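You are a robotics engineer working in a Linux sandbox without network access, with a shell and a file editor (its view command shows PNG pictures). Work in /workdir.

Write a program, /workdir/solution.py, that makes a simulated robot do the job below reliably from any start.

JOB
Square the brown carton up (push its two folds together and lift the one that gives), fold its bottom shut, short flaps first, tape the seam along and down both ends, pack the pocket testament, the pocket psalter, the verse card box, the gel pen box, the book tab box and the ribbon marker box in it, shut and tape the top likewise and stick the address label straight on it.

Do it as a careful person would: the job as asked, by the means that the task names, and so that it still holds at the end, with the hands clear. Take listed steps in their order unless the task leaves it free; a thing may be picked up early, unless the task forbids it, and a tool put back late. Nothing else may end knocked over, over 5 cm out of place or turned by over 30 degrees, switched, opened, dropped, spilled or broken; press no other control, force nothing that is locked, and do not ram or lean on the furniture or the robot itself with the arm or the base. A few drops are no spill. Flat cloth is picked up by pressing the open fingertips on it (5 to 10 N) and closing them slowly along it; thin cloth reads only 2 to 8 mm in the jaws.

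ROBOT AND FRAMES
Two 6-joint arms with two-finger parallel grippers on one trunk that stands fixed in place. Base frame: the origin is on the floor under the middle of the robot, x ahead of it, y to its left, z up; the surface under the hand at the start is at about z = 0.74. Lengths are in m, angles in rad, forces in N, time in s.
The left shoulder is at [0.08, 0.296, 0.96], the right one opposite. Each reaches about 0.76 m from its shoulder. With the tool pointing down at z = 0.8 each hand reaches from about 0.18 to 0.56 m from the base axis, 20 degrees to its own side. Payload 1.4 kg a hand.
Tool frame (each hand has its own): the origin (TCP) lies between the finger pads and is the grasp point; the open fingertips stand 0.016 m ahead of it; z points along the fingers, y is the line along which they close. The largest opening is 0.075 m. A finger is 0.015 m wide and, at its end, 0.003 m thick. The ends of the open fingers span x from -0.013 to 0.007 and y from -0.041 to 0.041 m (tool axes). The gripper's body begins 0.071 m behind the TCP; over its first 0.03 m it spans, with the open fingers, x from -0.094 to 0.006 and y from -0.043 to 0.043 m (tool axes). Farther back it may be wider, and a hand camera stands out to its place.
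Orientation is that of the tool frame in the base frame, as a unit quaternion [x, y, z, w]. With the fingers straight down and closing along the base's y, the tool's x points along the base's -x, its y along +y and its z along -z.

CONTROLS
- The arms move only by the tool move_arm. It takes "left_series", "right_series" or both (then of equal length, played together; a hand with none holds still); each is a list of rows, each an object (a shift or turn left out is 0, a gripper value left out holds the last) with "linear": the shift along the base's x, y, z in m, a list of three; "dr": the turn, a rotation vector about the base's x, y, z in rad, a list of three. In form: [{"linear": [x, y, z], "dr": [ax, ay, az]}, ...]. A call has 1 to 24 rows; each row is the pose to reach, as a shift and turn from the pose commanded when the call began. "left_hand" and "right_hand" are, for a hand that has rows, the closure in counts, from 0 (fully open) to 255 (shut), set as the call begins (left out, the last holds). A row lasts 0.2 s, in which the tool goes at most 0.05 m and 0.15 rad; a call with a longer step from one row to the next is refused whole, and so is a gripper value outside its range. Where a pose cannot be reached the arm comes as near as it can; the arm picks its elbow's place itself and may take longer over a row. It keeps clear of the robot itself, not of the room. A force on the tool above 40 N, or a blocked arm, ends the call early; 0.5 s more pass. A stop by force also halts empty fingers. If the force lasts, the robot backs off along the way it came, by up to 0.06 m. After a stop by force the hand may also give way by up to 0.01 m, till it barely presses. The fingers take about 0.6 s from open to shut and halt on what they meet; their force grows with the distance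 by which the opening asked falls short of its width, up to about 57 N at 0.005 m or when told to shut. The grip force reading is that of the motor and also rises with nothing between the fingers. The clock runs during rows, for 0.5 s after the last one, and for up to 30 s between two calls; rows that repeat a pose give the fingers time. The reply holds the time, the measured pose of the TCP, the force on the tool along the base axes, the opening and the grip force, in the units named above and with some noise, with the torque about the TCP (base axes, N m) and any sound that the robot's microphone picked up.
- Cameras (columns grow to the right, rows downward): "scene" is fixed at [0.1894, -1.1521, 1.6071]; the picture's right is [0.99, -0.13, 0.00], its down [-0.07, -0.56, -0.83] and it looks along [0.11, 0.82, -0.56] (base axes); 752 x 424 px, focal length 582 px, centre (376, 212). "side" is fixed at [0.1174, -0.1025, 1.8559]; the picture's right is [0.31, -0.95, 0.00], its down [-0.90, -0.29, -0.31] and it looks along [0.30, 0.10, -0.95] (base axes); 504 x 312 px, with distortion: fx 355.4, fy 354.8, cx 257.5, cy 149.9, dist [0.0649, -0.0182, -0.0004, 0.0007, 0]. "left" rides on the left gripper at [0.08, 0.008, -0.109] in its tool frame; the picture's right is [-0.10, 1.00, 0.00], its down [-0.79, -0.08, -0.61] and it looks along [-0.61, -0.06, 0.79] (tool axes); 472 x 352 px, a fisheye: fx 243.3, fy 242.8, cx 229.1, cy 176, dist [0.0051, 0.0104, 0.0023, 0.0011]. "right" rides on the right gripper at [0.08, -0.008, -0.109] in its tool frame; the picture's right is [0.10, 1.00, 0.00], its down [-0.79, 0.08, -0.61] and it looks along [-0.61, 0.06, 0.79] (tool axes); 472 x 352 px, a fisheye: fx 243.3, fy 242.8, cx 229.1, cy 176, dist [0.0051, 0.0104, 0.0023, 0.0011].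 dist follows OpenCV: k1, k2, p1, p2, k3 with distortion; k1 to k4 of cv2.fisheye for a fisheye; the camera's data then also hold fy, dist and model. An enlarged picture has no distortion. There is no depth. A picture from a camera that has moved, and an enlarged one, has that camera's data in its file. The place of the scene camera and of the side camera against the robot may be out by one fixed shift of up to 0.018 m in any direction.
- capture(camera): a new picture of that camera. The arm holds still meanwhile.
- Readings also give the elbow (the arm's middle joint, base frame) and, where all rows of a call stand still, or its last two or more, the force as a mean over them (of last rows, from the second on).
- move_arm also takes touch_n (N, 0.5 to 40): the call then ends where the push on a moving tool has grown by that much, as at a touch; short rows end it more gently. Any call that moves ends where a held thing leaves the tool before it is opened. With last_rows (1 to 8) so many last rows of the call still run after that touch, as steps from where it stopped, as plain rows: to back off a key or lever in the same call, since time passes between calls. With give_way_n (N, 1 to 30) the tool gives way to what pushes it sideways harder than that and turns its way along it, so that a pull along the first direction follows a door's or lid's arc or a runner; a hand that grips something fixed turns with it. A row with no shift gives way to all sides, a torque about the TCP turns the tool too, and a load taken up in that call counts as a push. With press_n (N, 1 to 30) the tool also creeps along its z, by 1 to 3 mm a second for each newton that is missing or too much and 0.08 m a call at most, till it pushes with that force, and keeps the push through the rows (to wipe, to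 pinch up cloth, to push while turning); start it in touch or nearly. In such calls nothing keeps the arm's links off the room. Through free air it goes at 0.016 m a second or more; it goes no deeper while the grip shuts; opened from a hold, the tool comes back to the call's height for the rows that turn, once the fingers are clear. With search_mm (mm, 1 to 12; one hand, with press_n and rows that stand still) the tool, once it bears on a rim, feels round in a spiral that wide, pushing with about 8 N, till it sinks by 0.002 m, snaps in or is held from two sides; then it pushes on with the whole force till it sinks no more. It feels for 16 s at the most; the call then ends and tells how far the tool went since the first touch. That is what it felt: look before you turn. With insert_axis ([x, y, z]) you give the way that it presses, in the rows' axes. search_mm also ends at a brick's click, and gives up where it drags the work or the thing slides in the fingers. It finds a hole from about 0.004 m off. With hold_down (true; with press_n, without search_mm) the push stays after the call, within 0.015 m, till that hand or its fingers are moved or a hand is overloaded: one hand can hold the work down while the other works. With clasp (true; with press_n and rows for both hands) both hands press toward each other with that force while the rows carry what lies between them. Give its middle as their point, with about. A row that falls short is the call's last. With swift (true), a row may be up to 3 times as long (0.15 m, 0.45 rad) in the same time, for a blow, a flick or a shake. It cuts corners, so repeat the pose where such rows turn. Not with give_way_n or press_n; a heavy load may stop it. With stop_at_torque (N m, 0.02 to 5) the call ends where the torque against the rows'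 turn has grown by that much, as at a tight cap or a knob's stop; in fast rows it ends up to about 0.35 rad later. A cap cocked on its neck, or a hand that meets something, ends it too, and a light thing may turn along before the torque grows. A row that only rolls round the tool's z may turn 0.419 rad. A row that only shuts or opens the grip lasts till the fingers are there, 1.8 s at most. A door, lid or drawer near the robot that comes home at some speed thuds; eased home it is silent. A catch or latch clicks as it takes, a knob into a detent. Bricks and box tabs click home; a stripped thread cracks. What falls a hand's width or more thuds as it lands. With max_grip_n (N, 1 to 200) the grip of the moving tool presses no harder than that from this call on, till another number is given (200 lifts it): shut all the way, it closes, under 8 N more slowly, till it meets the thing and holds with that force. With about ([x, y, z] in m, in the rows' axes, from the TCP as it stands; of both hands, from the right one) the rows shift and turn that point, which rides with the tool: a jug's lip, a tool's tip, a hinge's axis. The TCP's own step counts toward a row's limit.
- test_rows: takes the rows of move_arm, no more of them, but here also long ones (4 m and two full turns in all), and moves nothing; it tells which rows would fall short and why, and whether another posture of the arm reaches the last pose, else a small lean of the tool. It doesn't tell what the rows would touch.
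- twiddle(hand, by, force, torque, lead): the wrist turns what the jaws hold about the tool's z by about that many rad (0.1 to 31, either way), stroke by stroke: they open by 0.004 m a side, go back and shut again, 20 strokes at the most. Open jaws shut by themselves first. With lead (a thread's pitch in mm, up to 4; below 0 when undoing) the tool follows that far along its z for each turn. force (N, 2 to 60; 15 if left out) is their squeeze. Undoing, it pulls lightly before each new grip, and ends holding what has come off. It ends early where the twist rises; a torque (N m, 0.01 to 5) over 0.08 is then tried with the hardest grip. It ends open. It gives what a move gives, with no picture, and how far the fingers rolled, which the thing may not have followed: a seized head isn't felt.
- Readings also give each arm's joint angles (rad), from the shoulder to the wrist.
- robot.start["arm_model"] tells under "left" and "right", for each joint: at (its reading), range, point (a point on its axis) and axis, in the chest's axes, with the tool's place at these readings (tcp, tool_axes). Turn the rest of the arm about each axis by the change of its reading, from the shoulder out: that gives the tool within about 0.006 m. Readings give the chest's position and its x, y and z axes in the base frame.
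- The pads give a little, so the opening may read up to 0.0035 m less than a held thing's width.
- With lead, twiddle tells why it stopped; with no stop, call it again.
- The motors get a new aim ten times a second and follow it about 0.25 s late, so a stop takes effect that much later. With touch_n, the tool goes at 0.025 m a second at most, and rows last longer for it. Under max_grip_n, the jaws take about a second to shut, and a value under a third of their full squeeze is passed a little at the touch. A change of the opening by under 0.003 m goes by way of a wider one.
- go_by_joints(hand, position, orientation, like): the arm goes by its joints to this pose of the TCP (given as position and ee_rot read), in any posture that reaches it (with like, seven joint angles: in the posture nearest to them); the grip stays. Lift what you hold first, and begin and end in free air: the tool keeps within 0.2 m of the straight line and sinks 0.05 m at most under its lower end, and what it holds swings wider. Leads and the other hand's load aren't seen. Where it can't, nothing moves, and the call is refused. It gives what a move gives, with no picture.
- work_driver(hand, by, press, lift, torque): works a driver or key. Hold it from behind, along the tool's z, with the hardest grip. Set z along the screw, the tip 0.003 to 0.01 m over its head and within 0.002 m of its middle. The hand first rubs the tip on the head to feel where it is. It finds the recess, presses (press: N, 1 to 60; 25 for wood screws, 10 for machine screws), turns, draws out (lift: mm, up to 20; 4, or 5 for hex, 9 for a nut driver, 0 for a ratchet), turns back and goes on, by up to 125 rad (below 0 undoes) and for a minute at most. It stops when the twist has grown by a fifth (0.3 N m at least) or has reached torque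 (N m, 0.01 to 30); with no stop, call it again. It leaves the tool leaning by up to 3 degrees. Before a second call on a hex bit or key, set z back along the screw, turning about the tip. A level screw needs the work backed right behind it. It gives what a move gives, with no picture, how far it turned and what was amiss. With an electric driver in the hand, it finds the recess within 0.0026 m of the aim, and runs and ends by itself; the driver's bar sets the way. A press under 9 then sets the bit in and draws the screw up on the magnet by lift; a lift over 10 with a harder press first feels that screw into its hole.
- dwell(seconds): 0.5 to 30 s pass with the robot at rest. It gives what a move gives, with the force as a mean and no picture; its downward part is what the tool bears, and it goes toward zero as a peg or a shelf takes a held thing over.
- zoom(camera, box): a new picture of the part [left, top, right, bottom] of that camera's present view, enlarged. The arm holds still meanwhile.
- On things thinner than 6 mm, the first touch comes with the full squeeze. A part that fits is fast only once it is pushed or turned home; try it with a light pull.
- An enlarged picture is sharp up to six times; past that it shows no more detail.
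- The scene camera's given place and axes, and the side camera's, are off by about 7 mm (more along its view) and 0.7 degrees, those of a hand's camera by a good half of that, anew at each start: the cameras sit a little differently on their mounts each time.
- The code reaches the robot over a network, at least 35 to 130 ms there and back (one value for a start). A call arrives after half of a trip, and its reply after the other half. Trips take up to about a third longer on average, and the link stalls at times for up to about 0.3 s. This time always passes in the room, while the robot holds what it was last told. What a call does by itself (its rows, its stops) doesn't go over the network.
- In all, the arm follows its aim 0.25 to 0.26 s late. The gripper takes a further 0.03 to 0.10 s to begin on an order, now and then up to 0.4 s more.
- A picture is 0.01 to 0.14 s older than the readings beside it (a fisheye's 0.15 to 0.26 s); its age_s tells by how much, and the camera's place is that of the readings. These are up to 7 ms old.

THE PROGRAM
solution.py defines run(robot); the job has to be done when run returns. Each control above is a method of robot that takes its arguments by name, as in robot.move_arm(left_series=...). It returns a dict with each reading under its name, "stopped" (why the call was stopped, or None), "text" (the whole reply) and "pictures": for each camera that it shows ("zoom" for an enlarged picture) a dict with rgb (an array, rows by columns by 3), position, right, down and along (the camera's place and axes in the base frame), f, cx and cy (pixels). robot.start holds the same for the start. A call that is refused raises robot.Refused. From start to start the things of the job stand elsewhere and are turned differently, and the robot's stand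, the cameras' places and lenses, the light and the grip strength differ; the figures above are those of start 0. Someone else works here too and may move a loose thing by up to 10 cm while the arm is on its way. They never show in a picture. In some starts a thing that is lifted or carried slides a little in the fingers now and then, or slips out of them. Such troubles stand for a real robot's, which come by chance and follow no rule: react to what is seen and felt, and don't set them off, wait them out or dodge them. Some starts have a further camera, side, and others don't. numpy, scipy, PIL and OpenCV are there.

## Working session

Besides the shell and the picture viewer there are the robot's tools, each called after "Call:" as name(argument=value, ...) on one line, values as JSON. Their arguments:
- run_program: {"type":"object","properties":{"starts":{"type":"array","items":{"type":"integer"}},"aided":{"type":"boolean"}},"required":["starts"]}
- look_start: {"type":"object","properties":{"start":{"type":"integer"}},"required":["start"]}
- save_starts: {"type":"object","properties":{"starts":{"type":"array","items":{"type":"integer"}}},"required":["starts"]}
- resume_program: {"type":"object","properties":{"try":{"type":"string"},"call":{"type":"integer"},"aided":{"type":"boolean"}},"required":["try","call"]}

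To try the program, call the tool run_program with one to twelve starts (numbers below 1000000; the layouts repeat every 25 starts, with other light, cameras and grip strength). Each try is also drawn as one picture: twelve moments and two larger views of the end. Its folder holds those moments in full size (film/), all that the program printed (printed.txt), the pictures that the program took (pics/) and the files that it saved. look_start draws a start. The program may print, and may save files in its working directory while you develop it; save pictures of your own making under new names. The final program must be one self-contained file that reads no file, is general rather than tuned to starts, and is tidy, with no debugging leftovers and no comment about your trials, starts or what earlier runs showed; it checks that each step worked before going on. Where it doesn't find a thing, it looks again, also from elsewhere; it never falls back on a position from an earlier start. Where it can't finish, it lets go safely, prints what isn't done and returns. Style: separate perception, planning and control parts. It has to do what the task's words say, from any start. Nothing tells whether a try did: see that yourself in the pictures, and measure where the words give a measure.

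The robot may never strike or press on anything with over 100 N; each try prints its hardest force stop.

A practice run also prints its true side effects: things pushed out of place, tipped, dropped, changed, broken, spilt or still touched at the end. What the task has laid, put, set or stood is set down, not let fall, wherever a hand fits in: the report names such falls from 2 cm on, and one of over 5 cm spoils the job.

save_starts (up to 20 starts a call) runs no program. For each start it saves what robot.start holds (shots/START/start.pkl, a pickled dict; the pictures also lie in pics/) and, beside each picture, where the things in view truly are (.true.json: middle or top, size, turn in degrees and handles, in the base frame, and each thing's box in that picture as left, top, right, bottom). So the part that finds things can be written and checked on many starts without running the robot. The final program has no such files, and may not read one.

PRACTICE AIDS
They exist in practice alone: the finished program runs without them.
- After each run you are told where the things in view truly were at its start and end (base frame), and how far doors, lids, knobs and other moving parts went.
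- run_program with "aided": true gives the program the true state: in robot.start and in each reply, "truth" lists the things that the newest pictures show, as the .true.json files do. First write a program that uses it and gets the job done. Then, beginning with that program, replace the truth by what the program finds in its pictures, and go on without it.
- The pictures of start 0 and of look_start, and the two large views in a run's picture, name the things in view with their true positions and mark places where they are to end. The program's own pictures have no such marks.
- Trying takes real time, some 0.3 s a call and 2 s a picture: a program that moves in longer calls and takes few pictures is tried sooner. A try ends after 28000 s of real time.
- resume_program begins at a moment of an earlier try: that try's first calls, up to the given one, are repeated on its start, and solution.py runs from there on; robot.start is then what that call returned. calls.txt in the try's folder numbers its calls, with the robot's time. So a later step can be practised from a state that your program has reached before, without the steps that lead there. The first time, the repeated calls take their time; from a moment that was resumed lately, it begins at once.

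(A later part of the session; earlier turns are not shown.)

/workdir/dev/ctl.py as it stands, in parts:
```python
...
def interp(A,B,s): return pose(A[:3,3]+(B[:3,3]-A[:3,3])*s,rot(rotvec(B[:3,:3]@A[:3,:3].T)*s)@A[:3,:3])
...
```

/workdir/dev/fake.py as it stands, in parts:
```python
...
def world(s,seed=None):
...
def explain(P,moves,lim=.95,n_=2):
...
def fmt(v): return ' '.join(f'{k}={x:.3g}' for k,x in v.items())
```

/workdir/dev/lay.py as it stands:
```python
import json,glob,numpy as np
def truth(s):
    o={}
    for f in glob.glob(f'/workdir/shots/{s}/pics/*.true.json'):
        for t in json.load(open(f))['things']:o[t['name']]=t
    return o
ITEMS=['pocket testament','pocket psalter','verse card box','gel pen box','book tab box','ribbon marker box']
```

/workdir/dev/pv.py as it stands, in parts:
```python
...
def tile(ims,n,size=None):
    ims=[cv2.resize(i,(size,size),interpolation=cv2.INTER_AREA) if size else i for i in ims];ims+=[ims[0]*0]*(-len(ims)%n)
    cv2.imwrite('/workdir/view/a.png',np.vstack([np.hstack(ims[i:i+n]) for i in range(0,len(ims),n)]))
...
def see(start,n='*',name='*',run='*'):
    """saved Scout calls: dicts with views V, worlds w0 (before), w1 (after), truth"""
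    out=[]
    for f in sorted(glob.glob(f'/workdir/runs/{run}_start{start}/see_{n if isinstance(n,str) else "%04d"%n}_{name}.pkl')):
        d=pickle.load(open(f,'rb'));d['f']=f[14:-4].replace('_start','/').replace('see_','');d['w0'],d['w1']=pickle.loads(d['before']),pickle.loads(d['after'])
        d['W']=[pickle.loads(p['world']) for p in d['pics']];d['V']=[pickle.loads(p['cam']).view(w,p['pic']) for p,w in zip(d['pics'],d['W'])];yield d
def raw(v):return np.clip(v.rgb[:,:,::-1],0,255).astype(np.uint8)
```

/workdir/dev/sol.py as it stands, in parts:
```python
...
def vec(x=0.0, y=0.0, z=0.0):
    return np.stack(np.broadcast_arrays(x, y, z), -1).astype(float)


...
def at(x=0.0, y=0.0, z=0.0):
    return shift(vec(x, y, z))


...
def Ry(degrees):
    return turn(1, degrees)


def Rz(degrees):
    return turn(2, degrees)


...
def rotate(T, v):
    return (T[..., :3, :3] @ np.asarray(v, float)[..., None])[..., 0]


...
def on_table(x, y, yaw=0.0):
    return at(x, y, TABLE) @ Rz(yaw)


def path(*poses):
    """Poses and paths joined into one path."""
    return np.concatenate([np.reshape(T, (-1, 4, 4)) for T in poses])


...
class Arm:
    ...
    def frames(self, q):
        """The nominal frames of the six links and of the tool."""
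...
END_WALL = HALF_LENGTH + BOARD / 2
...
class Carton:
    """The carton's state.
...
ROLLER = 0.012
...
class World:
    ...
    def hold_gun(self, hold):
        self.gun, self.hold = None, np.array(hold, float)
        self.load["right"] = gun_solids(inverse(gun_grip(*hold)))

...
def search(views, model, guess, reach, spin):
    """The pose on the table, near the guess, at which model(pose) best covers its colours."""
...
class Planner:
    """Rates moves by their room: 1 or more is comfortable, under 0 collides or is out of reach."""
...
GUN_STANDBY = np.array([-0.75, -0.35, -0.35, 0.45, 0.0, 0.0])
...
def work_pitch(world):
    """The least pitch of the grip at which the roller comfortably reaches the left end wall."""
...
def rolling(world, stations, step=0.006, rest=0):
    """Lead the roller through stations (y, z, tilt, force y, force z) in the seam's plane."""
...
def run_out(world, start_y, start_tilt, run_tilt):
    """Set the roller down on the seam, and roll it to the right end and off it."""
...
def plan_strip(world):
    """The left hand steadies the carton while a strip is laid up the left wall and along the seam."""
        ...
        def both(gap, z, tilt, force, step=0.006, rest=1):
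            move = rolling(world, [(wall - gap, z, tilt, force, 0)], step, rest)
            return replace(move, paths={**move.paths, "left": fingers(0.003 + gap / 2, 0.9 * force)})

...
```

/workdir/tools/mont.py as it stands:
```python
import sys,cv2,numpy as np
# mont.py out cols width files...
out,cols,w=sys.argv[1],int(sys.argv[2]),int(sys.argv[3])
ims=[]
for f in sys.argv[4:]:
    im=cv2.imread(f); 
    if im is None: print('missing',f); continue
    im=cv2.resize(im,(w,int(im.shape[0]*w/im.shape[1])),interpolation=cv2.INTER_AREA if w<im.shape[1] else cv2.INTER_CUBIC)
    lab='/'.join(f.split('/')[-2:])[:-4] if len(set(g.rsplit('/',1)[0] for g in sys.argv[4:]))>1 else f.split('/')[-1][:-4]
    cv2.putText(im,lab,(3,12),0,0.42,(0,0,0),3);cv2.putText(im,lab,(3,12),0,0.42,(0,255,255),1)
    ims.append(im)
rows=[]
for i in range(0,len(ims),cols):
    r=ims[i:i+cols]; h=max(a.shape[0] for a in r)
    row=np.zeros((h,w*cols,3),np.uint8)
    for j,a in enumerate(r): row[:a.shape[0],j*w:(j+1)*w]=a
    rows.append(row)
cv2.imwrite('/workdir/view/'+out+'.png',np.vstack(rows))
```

Call:
resume_program(try="078_start302", call=219, aided=true)

```text
start 302: the program ran to its end; ended at 553 s after 31 calls; force stops 0; side effects: kit carton back bottom is still touched; kit carton front bottom is still touched; kit gun is still touched; picture: runs/088_start302/film.png
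truly, at the start (base frame, m): brown carton middle [0.424, 0.054, 0.742], turned -81.0 degrees; pocket testament middle [0.356, 0.241, 0.752], turned -110.0 degrees; brown carton inside top [0.38, 0.047, 0.818], turned -81.0 degrees; pocket psalter middle [0.368, 0.376, 0.749], turned -19.0 degrees; verse card box middle [0.54, 0.312, 0.752], turned -97.0 degrees; gel pen box middle [0.662, 0.327, 0.751], turned -8.0 degrees; book tab box middle [0.481, 0.404, 0.75], turned 71.0 degrees; ribbon marker box middle [0.476, 0.24, 0.75], turned -83.0 degrees; address label middle [0.394, -0.435, 0.815], turned -97.0 degrees; brown carton front bottom flap middle [0.336, 0.04, 0.742], turned to 0.0 degrees (shut 90.0, open 0.0); brown carton left bottom flap middle [0.335, 0.076, 0.748], turned to 0.0 degrees (shut 90.0, open 0.0); brown carton back bottom flap middle [0.36, -0.108, 0.751], turned to 0.0 degrees (shut 90.0, open 0.0); brown carton right bottom flap middle [0.369, -0.142, 0.744], turned to -0.0 degrees (shut 90.0, open 0.0); brown carton left wall middle [0.418, 0.089, 0.748], turned to 2.0 degrees (shut 90.0, open 0.0); brown carton back wall middle [0.447, -0.094, 0.751], turned to 178.0 degrees (shut 90.0, open 0.0); brown carton right wall middle [0.453, -0.129, 0.744], turned to 2.0 degrees (shut 90.0, open 0.0)
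truly, at the end (base frame, m): brown carton middle [0.306, -0.046, 0.866], turned -93.0 degrees; pocket testament middle [0.356, 0.241, 0.752], turned -110.0 degrees; pocket psalter middle [0.368, 0.376, 0.749], turned -19.0 degrees; verse card box middle [0.54, 0.312, 0.752], turned -97.0 degrees; gel pen box middle [0.662, 0.327, 0.751], turned -8.0 degrees; book tab box middle [0.481, 0.404, 0.75], turned 71.0 degrees; ribbon marker box middle [0.476, 0.24, 0.75], turned -83.0 degrees; address label middle [0.394, -0.435, 0.815], turned -97.0 degrees; brown carton left bottom flap middle [0.387, 0.027, 0.911], turned to 92.7 degrees (shut 90.0, open 0.0); brown carton left wall middle [0.388, 0.065, 0.866], turned to 91.5 degrees (shut 90.0, open 0.0); brown carton back bottom flap middle [0.422, -0.047, 0.917], turned to 90.5 degrees (shut 90.0, open 0.0); brown carton front bottom flap middle [0.344, -0.047, 0.917], turned to 90.4 degrees (shut 90.0, open 0.0); red tape gun middle [0.382, -0.156, 1.065], turned 93.0 degrees; brown carton back wall middle [0.46, -0.049, 0.866], turned to 88.5 degrees (shut 90.0, open 0.0); brown carton left top flap middle [0.388, 0.064, 0.781], turned to 1.2 degrees (shut 90.0, open 0.0); brown carton right bottom flap middle [0.378, -0.121, 0.912], turned to 91.5 degrees (shut 90.0, open 0.0)
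truly, parts that move: brown carton front bottom flap turns from 90 (shut) to 0 (open) degrees: 0 at the start, 0 to 90.4 on the way, 90.4 at the end; brown carton left bottom flap turns from 90 (shut) to 0 (open) degrees: 0 at the start, 0 to 92.7 on the way, 92.7 at the end; brown carton back bottom flap turns from 90 (shut) to 0 (open) degrees: 0 at the start, 0 to 90.5 on the way, 90.5 at the end; brown carton right bottom flap turns from 90 (shut) to 0 (open) degrees: -0 at the start, -0 to 91.5 on the way, 91.5 at the end; brown carton left wall turns from 90 (shut) to 0 (open) degrees: 2 at the start, 2 to 91.5 on the way, 91.5 at the end; brown carton back wall turns from 90 (shut) to 0 (open) degrees: 178 at the start, 88.5 to 178 on the way, 88.5 at the end; brown carton right wall turns from 90 (shut) to 0 (open) degrees: 2 at the start, 2 to 91.5 on the way, 91.5 at the end; brown carton right top flap turns from 90 (shut) to 0 (open) degrees: -0 at the start, -0 to -0 on the way, -0 at the end
```

```bash
cd /workdir; cut -c1-300 runs/088*/log.txt; tools/v 3 500 'v*' 302 088
```

```text
== step 4 call 219 492s cpu 0 tape the bottom
  *222 find_gun home -1,0,0 true 2,-5,0 q 0.81 0s
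  *225 stayed True q 0.74@3 0s
  *238 find_hold 149 6 -0 true [-2. -1.  2.] tilt 90/93 yaw 90/95.0 q 0.89@3 0.80@5 0.96 0s
  *243 stayed True q 0.72@2 0s
 ROLL[  2 -41  21] t45 d[ 3  1 -2]T93 {'name': 'red tape gun', 'centre': [0.384, -0.156, 1.074], 'size': [0.307, 0.125, 0.058], 'yaw': 93.0, 'tilt': 93, 'foot_top_z': [0.92, 1.227], 'handles': [[0.387, -0.235, 1.127]]}
 ROLL[ -2 -43   7] t45 d[4 2 3]T92 ['rip'] {'name': 'red tape gun', 'centre': [0.382, -0.156, 1.065], 'size': [0.307, 0.125, 0.058], 'yaw': 93.0, 'tilt': 92, 'foot_top_z': [0.912, 1.218], 'handles': [[0.385, -0.235, 1.118]]}
[ 0.374 -0.045  0.919] -1.2251465730926074 [-0.011 -0.001  0.   ] 1.121937046342747 [ 0.187 -0.738  1.504]
```

View /workdir/view/a.png

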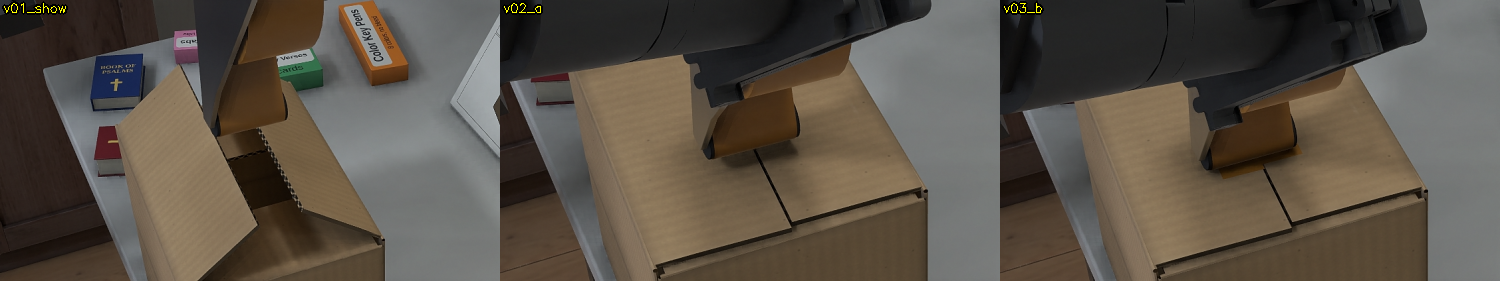

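```bash
cd /workdir && cat > tools/creep <<'E'
#!/usr/bin/env python3
import re,glob,sys
for f in sorted(sum((glob.glob(f'/workdir/runs/{a}*/log.txt') for a in sys.argv[1:]),[])):
    row=None
    for l in open(f):
        if l.startswith('== step'):st=l.split()[2]
        if 'find_hold' in l and 'true' in l:
            if row:print(row)
            m=re.search(r'find_hold (\S+) (\S+) (\S+) true \[ *(\S+)\..*tilt (\S+) yaw (\S+)',l);row=f"{f.split('start')[1].split('/')[0]} s{st} {m[1]},{m[2]},{m[3]} y{m[6].replace('.0','')} d{m[4]}:"
        m=re.match(r'  #(\d+) (tack|strip|strip_end)\.(\w+)( \d)? .*ROLL\[ *(\S+) +(\S+) +(\S+)\] t\S+(?: d\[ *(\S+)[^]]*\](?:T(\d+))?)? ([A-Z]*)',l)
        if m and row and (m[3]+(m[4] or '')) in('hold','near','touch','roll 0','roll 3','over','down','off'):row+=f" {m[3][:2]}{m[8]}"
    if row:print(row)
E
chmod +x tools/creep; tools/creep 077 078 | grep ho
```

```text
203 s4 144,-3,-0 y91/98 d-6: ho2 ne5 to5 ro5 ro5 ov7 ne8 do13 of9
203 s4 147,-4,-16 y99/100 d3: ho-4 ne-6 to-5 ro-4 ro-4 ov-1 ne-1 do4 of0
300 s4 155,2,-1 y96/101 d-3: ho-1 ne3 to3 ro3 ro2 ov3 ne4 do7 of5
301 s4 157,10,0 y94/101 d-0: ho-2 ne-1 to1 ro2 ro-1 ov1 ne2 do5 of1
301 s4 157,8,-0 y96/103 d-0: ho-5 ne0 to-2 ro-2 ro0 ov1 ne1 do5 of0
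302 s4 151,3,-1 y92/96 d-3: ho3 ne-4 to-3 ro-3 ro-3 ov-1 ne-2 do1 of-1
302 s4 155,1,-2 y93/97 d-3: ho3 ne3 to3 ro4 ro3 ov5 ne5 do7 of5
302 s4 154,1,-3 y87/90 d-3: ho3 ne-8 to-7 ro-7 ro-1 ov1 ne1 do3 of2
302 s4 157,-2,-3 y90/93 d-4: ho4 ne2 to1 ro2 ro3 ov4 ne5 do6 of5
302 s13 145,8,-1 y94/98 d-5: ho4 ne4 to4 ro6 ro5 ov6 ne7 do9 of7
302 s13 148,6,-12 y98/97 d1: ho0 ne-2 to-2 ro-2 ro-1 ov1 ne2 do5 of2
305 s4 147,6,-1 y98/102 d-3: ho2 ne2 to2 ro3 ro2 ov4 ne4 do8 of5
305 s4 148,6,-4 y95/98 d-0: ho0 ne1 to0 ro1 ro0 ov2 ne3 do5 of3
305 s4 148,6,-5 y95/99 d-0: ho1 ne1 to0 ro-1 ro-1 ov1 ne2 do5 of2
307 s4 143,10,1 y82/89 d-1: ho-2 ne2 to2 ro2 ro1 ov3 ne3 do4 of4
307 s4 149,10,-18 y103/101 d7: ho-8 ne-8 to-10 ro-8 ro-8 ov-7 ne-6 do-3 of-6
307 s13 152,13,-20 y106/103 d6: ho-7 ne-7 to-6 ro-5 ro-7 ov-5 ne-4 do-2 of-4
307 s13 152,10,-19 y91/89 d6: ho-7 ne-5 to-7 ro-7
307 s13 152,11,-19 y96/95 d6: ho-7 ne-6 to-5 ro-4 ro-6 ov-4 ne-3 do0 of-3
307 s13 153,10,-20 y95/94 d5: ho-8 ne-6 to-8 ro-7
307 s13 144,7,-1 y100/106 d-2: ho-2 ne1 to-1 ro-1
321 s4 155,7,-0 y84/90 d-0: ho-4 ne0 to2 ro2 ro0 ov1 ne2 do4 ofNone
```

```bash
cd /workdir; tools/ed <<'E'
sub('54','''def rolling(world, stations, step=0.006, rest=0):
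    """Lead the roller through stations (y, z, tilt, force y, force z) in the seam's plane."""''','''def rolling(world, stations, step=0.006, rest=0, beyond=0.004):
    """Lead the roller through stations (y, z, tilt, force y, force z) in the seam's plane.

    It is aimed a little beyond the seam, since the gun's weight and the push swing it toward the robot.
    """''')
sub('54','''    gun, force = mouth @ at(0, y, z) @ Ry(90) @ Rz(tilt), rotate(mouth, vec(0, force_y, force_z))''','''    gun = mouth @ at(beyond - 0.0007 * force_z, y, z) @ Ry(90) @ Rz(tilt)
    force = rotate(mouth, vec(0, force_y, force_z))''')
sub('54','''        def both(gap, z, tilt, force, step=0.006, rest=1):
            move = rolling(world, [(wall - gap, z, tilt, force, 0)], step, rest)''','''        def both(gap, z, tilt, force, step=0.006, rest=1, beyond=0.003):
            move = rolling(world, [(wall - gap, z, tilt, force, 0)], step, rest, beyond)''')
sub('54','both(0, -0.056, 32, 5, 0.012)','both(0, -0.056, 32, 5, 0.012, beyond=-0.006)')
sub('54','END_WALL - 0.008, ROLLER + 0.008','END_WALL - 0.01, ROLLER + 0.008')
sub('54','run_out(world, END_WALL - 0.008,','run_out(world, END_WALL - 0.01,')
sub('54','''hold_y=(0.065, -0.02, 0.075), hold_yaw=(-30, -60, 10),
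                               hold_lean=(70, 35, 72)''','''hold_y=(0.073, 0.03, 0.08), hold_yaw=(-52, -68, -10),
                               hold_lean=(71, 50, 73)''')
sub('54','[0, 19])','[0, 17])')
E
cat > /tmp/b.py <<'E'
import sys;sys.path.insert(0,'/workdir/dev')
from fake import *
for x in (.375,.39):
  for k,y in enumerate((-.1,-.05,-.02,.04)):
    w=world(0,k+int(x*1000));w.items={};w.feeder=None;w.carton=Carton(on_table(x,y,np.interp(y,[-.12,-.05,.03],[1,4,8.5])),1,90,(90,)*4)
    w.hold_gun((work_pitch(w)-3,.004,0));w.aim['right']=w.arms['right'].frames(GUN_STANDBY)[-1]
    p=plan_strip(w);print(x,y,'%.2f'%p.room,fmt(p.values),explain(Planner(w),p.moves,p.room+.25))
E
tools/py /tmp/b.py
```

```text
0.375 -0.1 0.48 hold_y=0.08 hold_yaw=-65.5 hold_lean=73 tilt=13 run_tilt=45 press:arms[0]=0.48 roll 0:arms[0]=0.48
0.375 -0.05 0.51 hold_y=0.08 hold_yaw=-63.6 hold_lean=73 tilt=13 run_tilt=44.8 press:arms[0]=0.51 roll 0:arms[0]=0.51
0.375 -0.02 0.46 hold_y=0.08 hold_yaw=-66.6 hold_lean=73 tilt=13 run_tilt=44.5 hold:l.free[1]=0.69(cam/stand) press:arms[0]=0.46
0.375 0.04 0.32 hold_y=0.08 hold_yaw=-68 hold_lean=73 tilt=13 run_tilt=45.8 hold:l.free[1]=0.32(cam/stand) press:arms[0]=0.40
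0.39 -0.1 0.68 hold_y=0.08 hold_yaw=-51.9 hold_lean=73 tilt=12.7 run_tilt=45.2 hold:l.free[1]=0.90(cam/stand) press:arms[0]=0.68
0.39 -0.05 0.62 hold_y=0.08 hold_yaw=-59.5 hold_lean=73 tilt=13 run_tilt=45.6 near:arms[2]=0.63 press:arms[0]=0.62
0.39 -0.02 0.57 hold_y=0.08 hold_yaw=-62.7 hold_lean=73 tilt=13 run_tilt=45.6 hold:l.free[1]=0.81(cam/stand) crest:r.joint[1]=0.74[ 60  28 -55  68  38  46]
0.39 0.04 0.47 hold_y=0.08 hold_yaw=-65.9 hold_lean=73 tilt=13 run_tilt=45.6 near:arms[2]=0.65 press:arms[0]=0.47
```

```bash
cd /workdir && grep -l "left the tool" runs/0*/log.txt runs/0*/printed.txt | tr '\n' ' '; grep -h -B2 "left the tool" runs/06[5-9]*/log.txt runs/07*/log.txt | cut -c1-130; grep -A30 "left the tool" runs/078_start321/log.txt | grep -o "gun\[[^]]*\] y[-0-9.]* t[0-9]*" | uniq;  cat > /tmp/a.py <<'E'
import sys;sys.path.insert(0,'/workdir/dev')
from pv import *
ims=[cv2.resize(cv2.imread(f),(472,472)) for f in sorted(glob.glob('/workdir/runs/078_start321/v*setback2[89]*'))][:1]
for d in list(see(321,'*','find_gun',run='078'))[2:4]:ims.append(raw(d['V'][0]))
tile(ims,3,420)
E
tools/py /tmp/a.py; sed -n '280,290p' runs/078_start321/calls.txt | tr '\n' ';'
```

```text
runs/056_start10/log.txt runs/077_start203/log.txt runs/078_start302/log.txt runs/078_start321/log.txt   #326 None r:e[ 1 -2  5] F[ 0 -1  4] w=0.0222 ROLL[  91 -410 -149] t-4 d[-45   5  -5]  | carton[0.311, -0.061, 0.866] y-84.0 t90
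  #327 put_gun.swivel r:e[ 61 -10 147] F[-3  1 -2] ROLL[-169 -405 -258] t-3 d[85  6 -6]  | carton[0.311, -0.061, 0.866] y-84.0 t90
tape the bottom: stopped in row 21 (right hand): the held thing left the tool; the commanded pose is now the measured one
--
  #593 None l:e[1 0 1] F[-1 -1  2] w=0.0518  | carton[0.503, -0.024, 0.792] y-88.0 t90 box[0.54, 0.313, 0.752] y-96.0 t0
 plan stow 1.03 0.3s y=-0.0543 lean=16 entry_x=0.00978 entry_y=0.00885 entry_lean=3.17 
pack the goods: stopped in row 2 (left hand): the held thing left the tool; the commanded pose is now the measured one
--
  #281 strip_end.cut r:e[  4 -25 -23] F[-2 -8 -7] l:e[ 1  3 -4] F[-2  3  3] ROLL[  13 -122  -49] t32 d[ 3 -6 -3] S | carton[0.301,
  #282 strip_end.off r:e[ 1 -1  0] F[-1  1  0] l:e[-2 -1 -1] F[-2 -2  1] ROLL[  18 -154  -28] t37  | carton[0.297, 0.03, 0.866] y-
stopped in row 6 (right hand): the held thing left the tool; the commanded pose is now the measured one
gun[0.311, -0.242, 0.769] y-8.0 t0
280 672.1 s move_arm;281 675.0 s move_arm;282 677.4 s move_arm;283 679.0 s dwell;284 680.6 s move_arm;285 680.7 s zoom;286 682.9 s move_arm;287 688.0 s move_arm;288 691.7 s move_arm;289 692.8 s dwell;290 692.9 s zoom;
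```

View /workdir/view/a.png

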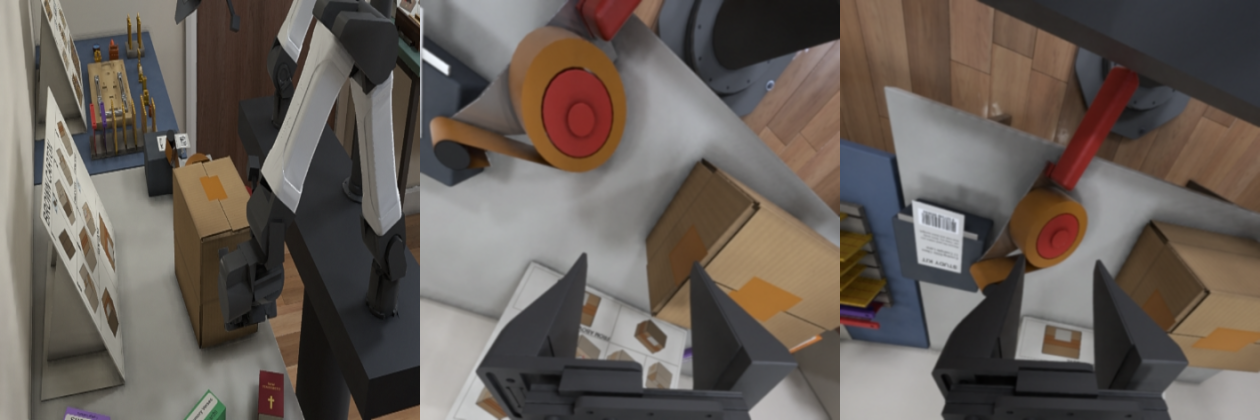

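```bash
cd /workdir && cat src/56_plan_goods.py; python3 tools/mont.py a 5 330 runs/078_start302/v0[6-9]* runs/078_start302/v10*
```

```text
# ======================================================================================
# Planning: the goods and the label
# ======================================================================================

# The goods in the order of packing, each with the x of its pile at the carton's right end.
PILES = {"pocket testament": -0.030, "gel pen box": 0.036, "pocket psalter": -0.030,
         "ribbon marker box": 0.036, "verse card box": -0.030, "book tab box": 0.036}
PILE_Y = -0.052
FLOOR = 0.008                       # the carton's floor over the table
TIP_HEIGHT = 0.008                  # of the fingertips over the underside of what they hold


def pile_height(world, name):
    """How high the goods in the carton reach over its floor where that item is to lie."""
    spot = [(PILES[name], PILE_Y, 0)]
    tops = [berth[2, 3] + ITEMS[other][2] for other, berth in world.packed.items()
            if np.all(np.abs(place(inverse(berth), spot)[0, :2]) < np.array(ITEMS[other][:2]) / 2 + 0.015)]
    return max(tops, default=FLOOR) - FLOOR


def item_grip(name, pitch, roll):
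    """The tool in the item's frame, leaning so that hand and camera fit into the carton."""
    along = max(0.012, ITEMS[name][0] / 2 - 0.035)
    return at(along, 0, TIP_HEIGHT) @ Rx(roll) @ Ry(-pitch) @ DOWN @ FROM_TIP


def plan_pick(world, name, rounds=60):
    planner, opening = Planner(world), min(FULL_OPENING, ITEMS[name][1] + 0.022)
    work = dict(touch=("table", *world.items), ignore=(name,))

    def tuned(ground):
        def build(pitch, roll):
            tool = ground @ item_grip(name, pitch, roll)
            return {"hover": Move({"left": at(z=0.05) @ tool}, opening={"left": opening}),
                    "lower": Move({"left": tool}, 0.015, 1, **work)}

        return planner.tune(build, rounds, pitch=(35, 30, 40), roll=(0, -4, 4))

    return max((tuned(world.items[name] @ Rz(yaw)) for yaw in (0, 180)), key=lambda plan: plan.room)


def within_reach(world, name):
    return plan_pick(world, name).room > 0.3


def drag_goal(world, name):
    """The nearest place with a free way to it at which an item can be picked up, or None."""
    ground = world.items[name]
    others = [s for key, group in world.obstacles().items() if key not in (name, "table") for s in group]
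    balls, radii = filling_balls(item_solids(name, ground))
    needed = min(0.008, gaps(balls, radii, others).min() - 0.001)
    for length in np.arange(0.03, 0.26, 0.025):
        for bearing in range(0, 360, 20):
            way = length * vec(cos(bearing), sin(bearing))
            goal = shift(way) @ ground
            inward = way @ (vec(0.46, 0.28, TABLE) - origin(ground)) > 0
            swept = balls + np.linspace(0, way, 12)[:, None]
            if inward and gaps(swept, radii, others).min() >= needed:
                if plan_pick(replace(world, items={**world.items, name: goal}), name, 0).room > 0.9:
                    return shift(way + 0.006 * unit(way)) @ ground
    return None


def next_item(world):
    """An item that can be picked up or drawn near, if possible one for the lower pile."""
    names = sorted((name for name in PILES if name in world.items),
                   key=lambda name: round(pile_height(world, name) / 0.022))
    return next((name for name in names if within_reach(world, name) or drag_goal(world, name) is not None),
                names[0])


def plan_drag(world, name, goal):
    """Hook the fingertips behind an item and draw it over the table."""
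    ground, arm = world.items[name], world.arms["left"]
    way = origin(goal) - origin(ground)
    sides = [ground @ Rz(90 * k) @ at(ITEMS[name][k % 2] / 2) for k in range(4)]
    side = min(sides, key=lambda side: side[:3, 0] @ way)
    work = dict(touch=("table", *world.items), ignore=(name,))

    def build(pitch, yaw, roll):
        def fingers(pull, z, force):
            tool = (shift(pull * unit(way)) @ side @ at(0.014, 0, z) @ Rz(yaw) @ Ry(-pitch) @ DOWN @ Rz(roll)
                    @ FROM_TIP)
            return {"left": arm.pressing(tool, vec(z=-force))}

        length = norm(way) + 0.008
        return {"hover": Move(fingers(0, 0.06, 0), opening={"left": 0.022 * max(cos(2 * roll), 0)}),
                "hook": Move(fingers(0, 0.008, 1), 0.01, 1, **work),
                "draw": Move(fingers(length, 0.008, 1.5), 0.01, 1, **work),
                "free": Move(fingers(length - 0.005, 0.06, 0), 0.015, **work)}

    return Planner(world).tune(build, 400, pitch=(30, 0, 66), yaw=(0, -60, 60), roll=(0, -110, 110))


def plan_stow(world, name, grip):
    """Lower the held item on its pile, the hand leaning away from the nearer long wall."""
    length, width = ITEMS[name][:2]
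    pile_x = PILES[name]
    height = pile_height(world, name)
    floor = world.carton.ground @ at(z=FLOOR + height)
    nearest_end = length / 2 - HALF_LENGTH + 0.008
    inside = dict(touch=("carton", "table", "packed"))

    def build(y, lean, entry_x, entry_y, entry_lean):
        def tool(x, y, z, lean):
            return floor @ at(x, y, z + abs(sin(lean)) * width / 2) @ Ry(-lean) @ Rz(-90) @ grip

        lean *= np.sign(pile_x)
        rim = 2 * LONG_HINGE + FLAP - height
        way = blend(tool(entry_x, y + entry_y, rim + 0.025, entry_lean), tool(pile_x, y, 0.03, lean),
                    np.linspace(0, 1, 9))
        return {"hover": Move({"left": way[0]}, **inside),
                "enter": Move({"left": way[1:]}, 0.02, **inside),
                "land": Move({"left": tool(pile_x, y, 0.002, lean)}, 0.007, 1, **inside),
                "free": Move({"left": way[::-1]}, 0.03, opening={"left": width + 0.007}, **inside)}

    plan = Planner(world).tune(build, y=(max(PILE_Y, nearest_end), nearest_end, -0.02), lean=(10, 0, 18),
                               entry_x=(pile_x / 3, -0.03, 0.03), entry_y=(0.005, 0, 0.04),
                               entry_lean=(5, -10, 25))
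    return plan, at(pile_x, plan.values["y"], FLOOR + height) @ Rz(90)


def label_spot(world):
    """The middle of the long flap that is better to reach."""
    mouth = world.carton.mouth
    return mouth @ at(0.039 * np.sign(0.4 - mouth[0, 3]))


def laying(world, yaw, back, z):
    """The right hand, which holds the label with that yaw, over the label's spot."""
    return {"right": label_spot(world) @ at(0, -0.03 - np.asarray(back), z) @ Rx(-32 / cos(yaw)) @ Rz(yaw)
            @ Rx(90) @ DOWN @ FROM_TIP}


def plan_peel(world):
    """Pinch the label's free end, one finger over and one under it, and lift it off."""
    work = dict(touch=("feeder", "carton"))

    def build(pitch, yaw):
        def pinch(x, z):
            return {"right": world.feeder @ at(-0.03) @ Rz(yaw) @ at(x, 0, z) @ Ry(pitch - 90)
                    @ Rz(-90) @ DOWN @ FROM_TIP}

        return {"hover": Move(pinch(-0.04, 0.04), opening={"right": 0.031}),
                "enter": Move(pinch([-0.04, 0], 0), 0.01, 2, **work),
                "peel": Move(pinch([0, 0.01, 0, 0], [0.02, 0.045, 0.08, 0.13]), 0.006, **work),
                "later": Move(laying(world, yaw, [0, 0.055], [0.09, 0.045]), **work)}

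    planner = Planner(world)
    plans = (planner.tune(build, pitch=(30, 25, 48), yaw=(0, *yaws)) for yaws in ((-40, 0), (0, 40)))
    return max(plans, key=lambda plan: plan.room)


def plan_label(world, yaw):
    """Lay the label along a long flap, far end first; the left hand presses it on."""
    spot, left, lay = label_spot(world), world.arms["left"], partial(laying, world, yaw)
    work = dict(touch=("carton",))
    away = plan_stand_back(world, "right").moves["hover"]

    def build(lean, forward):
        def press(along, z, force):
            tool = spot @ at(0, along, z) @ Rz(forward) @ Rx(-lean) @ Rz(-90) @ DOWN @ FROM_TIP
            return left.pressing(tool, vec(z=-np.asarray(force)))

        dabs = [press(along, [0.015, 0.004, 0.015], [0, 8, 0]) for along in (0.015, -0.01, -0.035)]
        return {"hover": Move({**lay(-0.015, 0.09), "left": press(0.13, 0.06, 0)},
                              opening={"left": 0.036}),
                "lay": Move(lay([-0.015, -0.005, 0], [0.045, 0.025, 0.005]), 0.007, 1, **work),
                "press": Move({"left": press(0.038, [0.03, 0.004], [0, 8])}, 0.01, 1, **work),
                "open": Move(lay(0, 0.016), rest=3, opening={"right": 0.025}, **work),
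                "out": Move(lay([0.045, 0.055], [0.025, 0.045]), 0.008, **work),
                "away": away,
                "dab": Move({"left": path(press(0.038, 0.015, 0), *dabs)}, 0.008, **work),
                "free": Move({"left": press(0, 0.06, 0)}, **work)}

    return Planner(world).tune(build, lean=(45, 30, 60), forward=(0, -10, 30))
```

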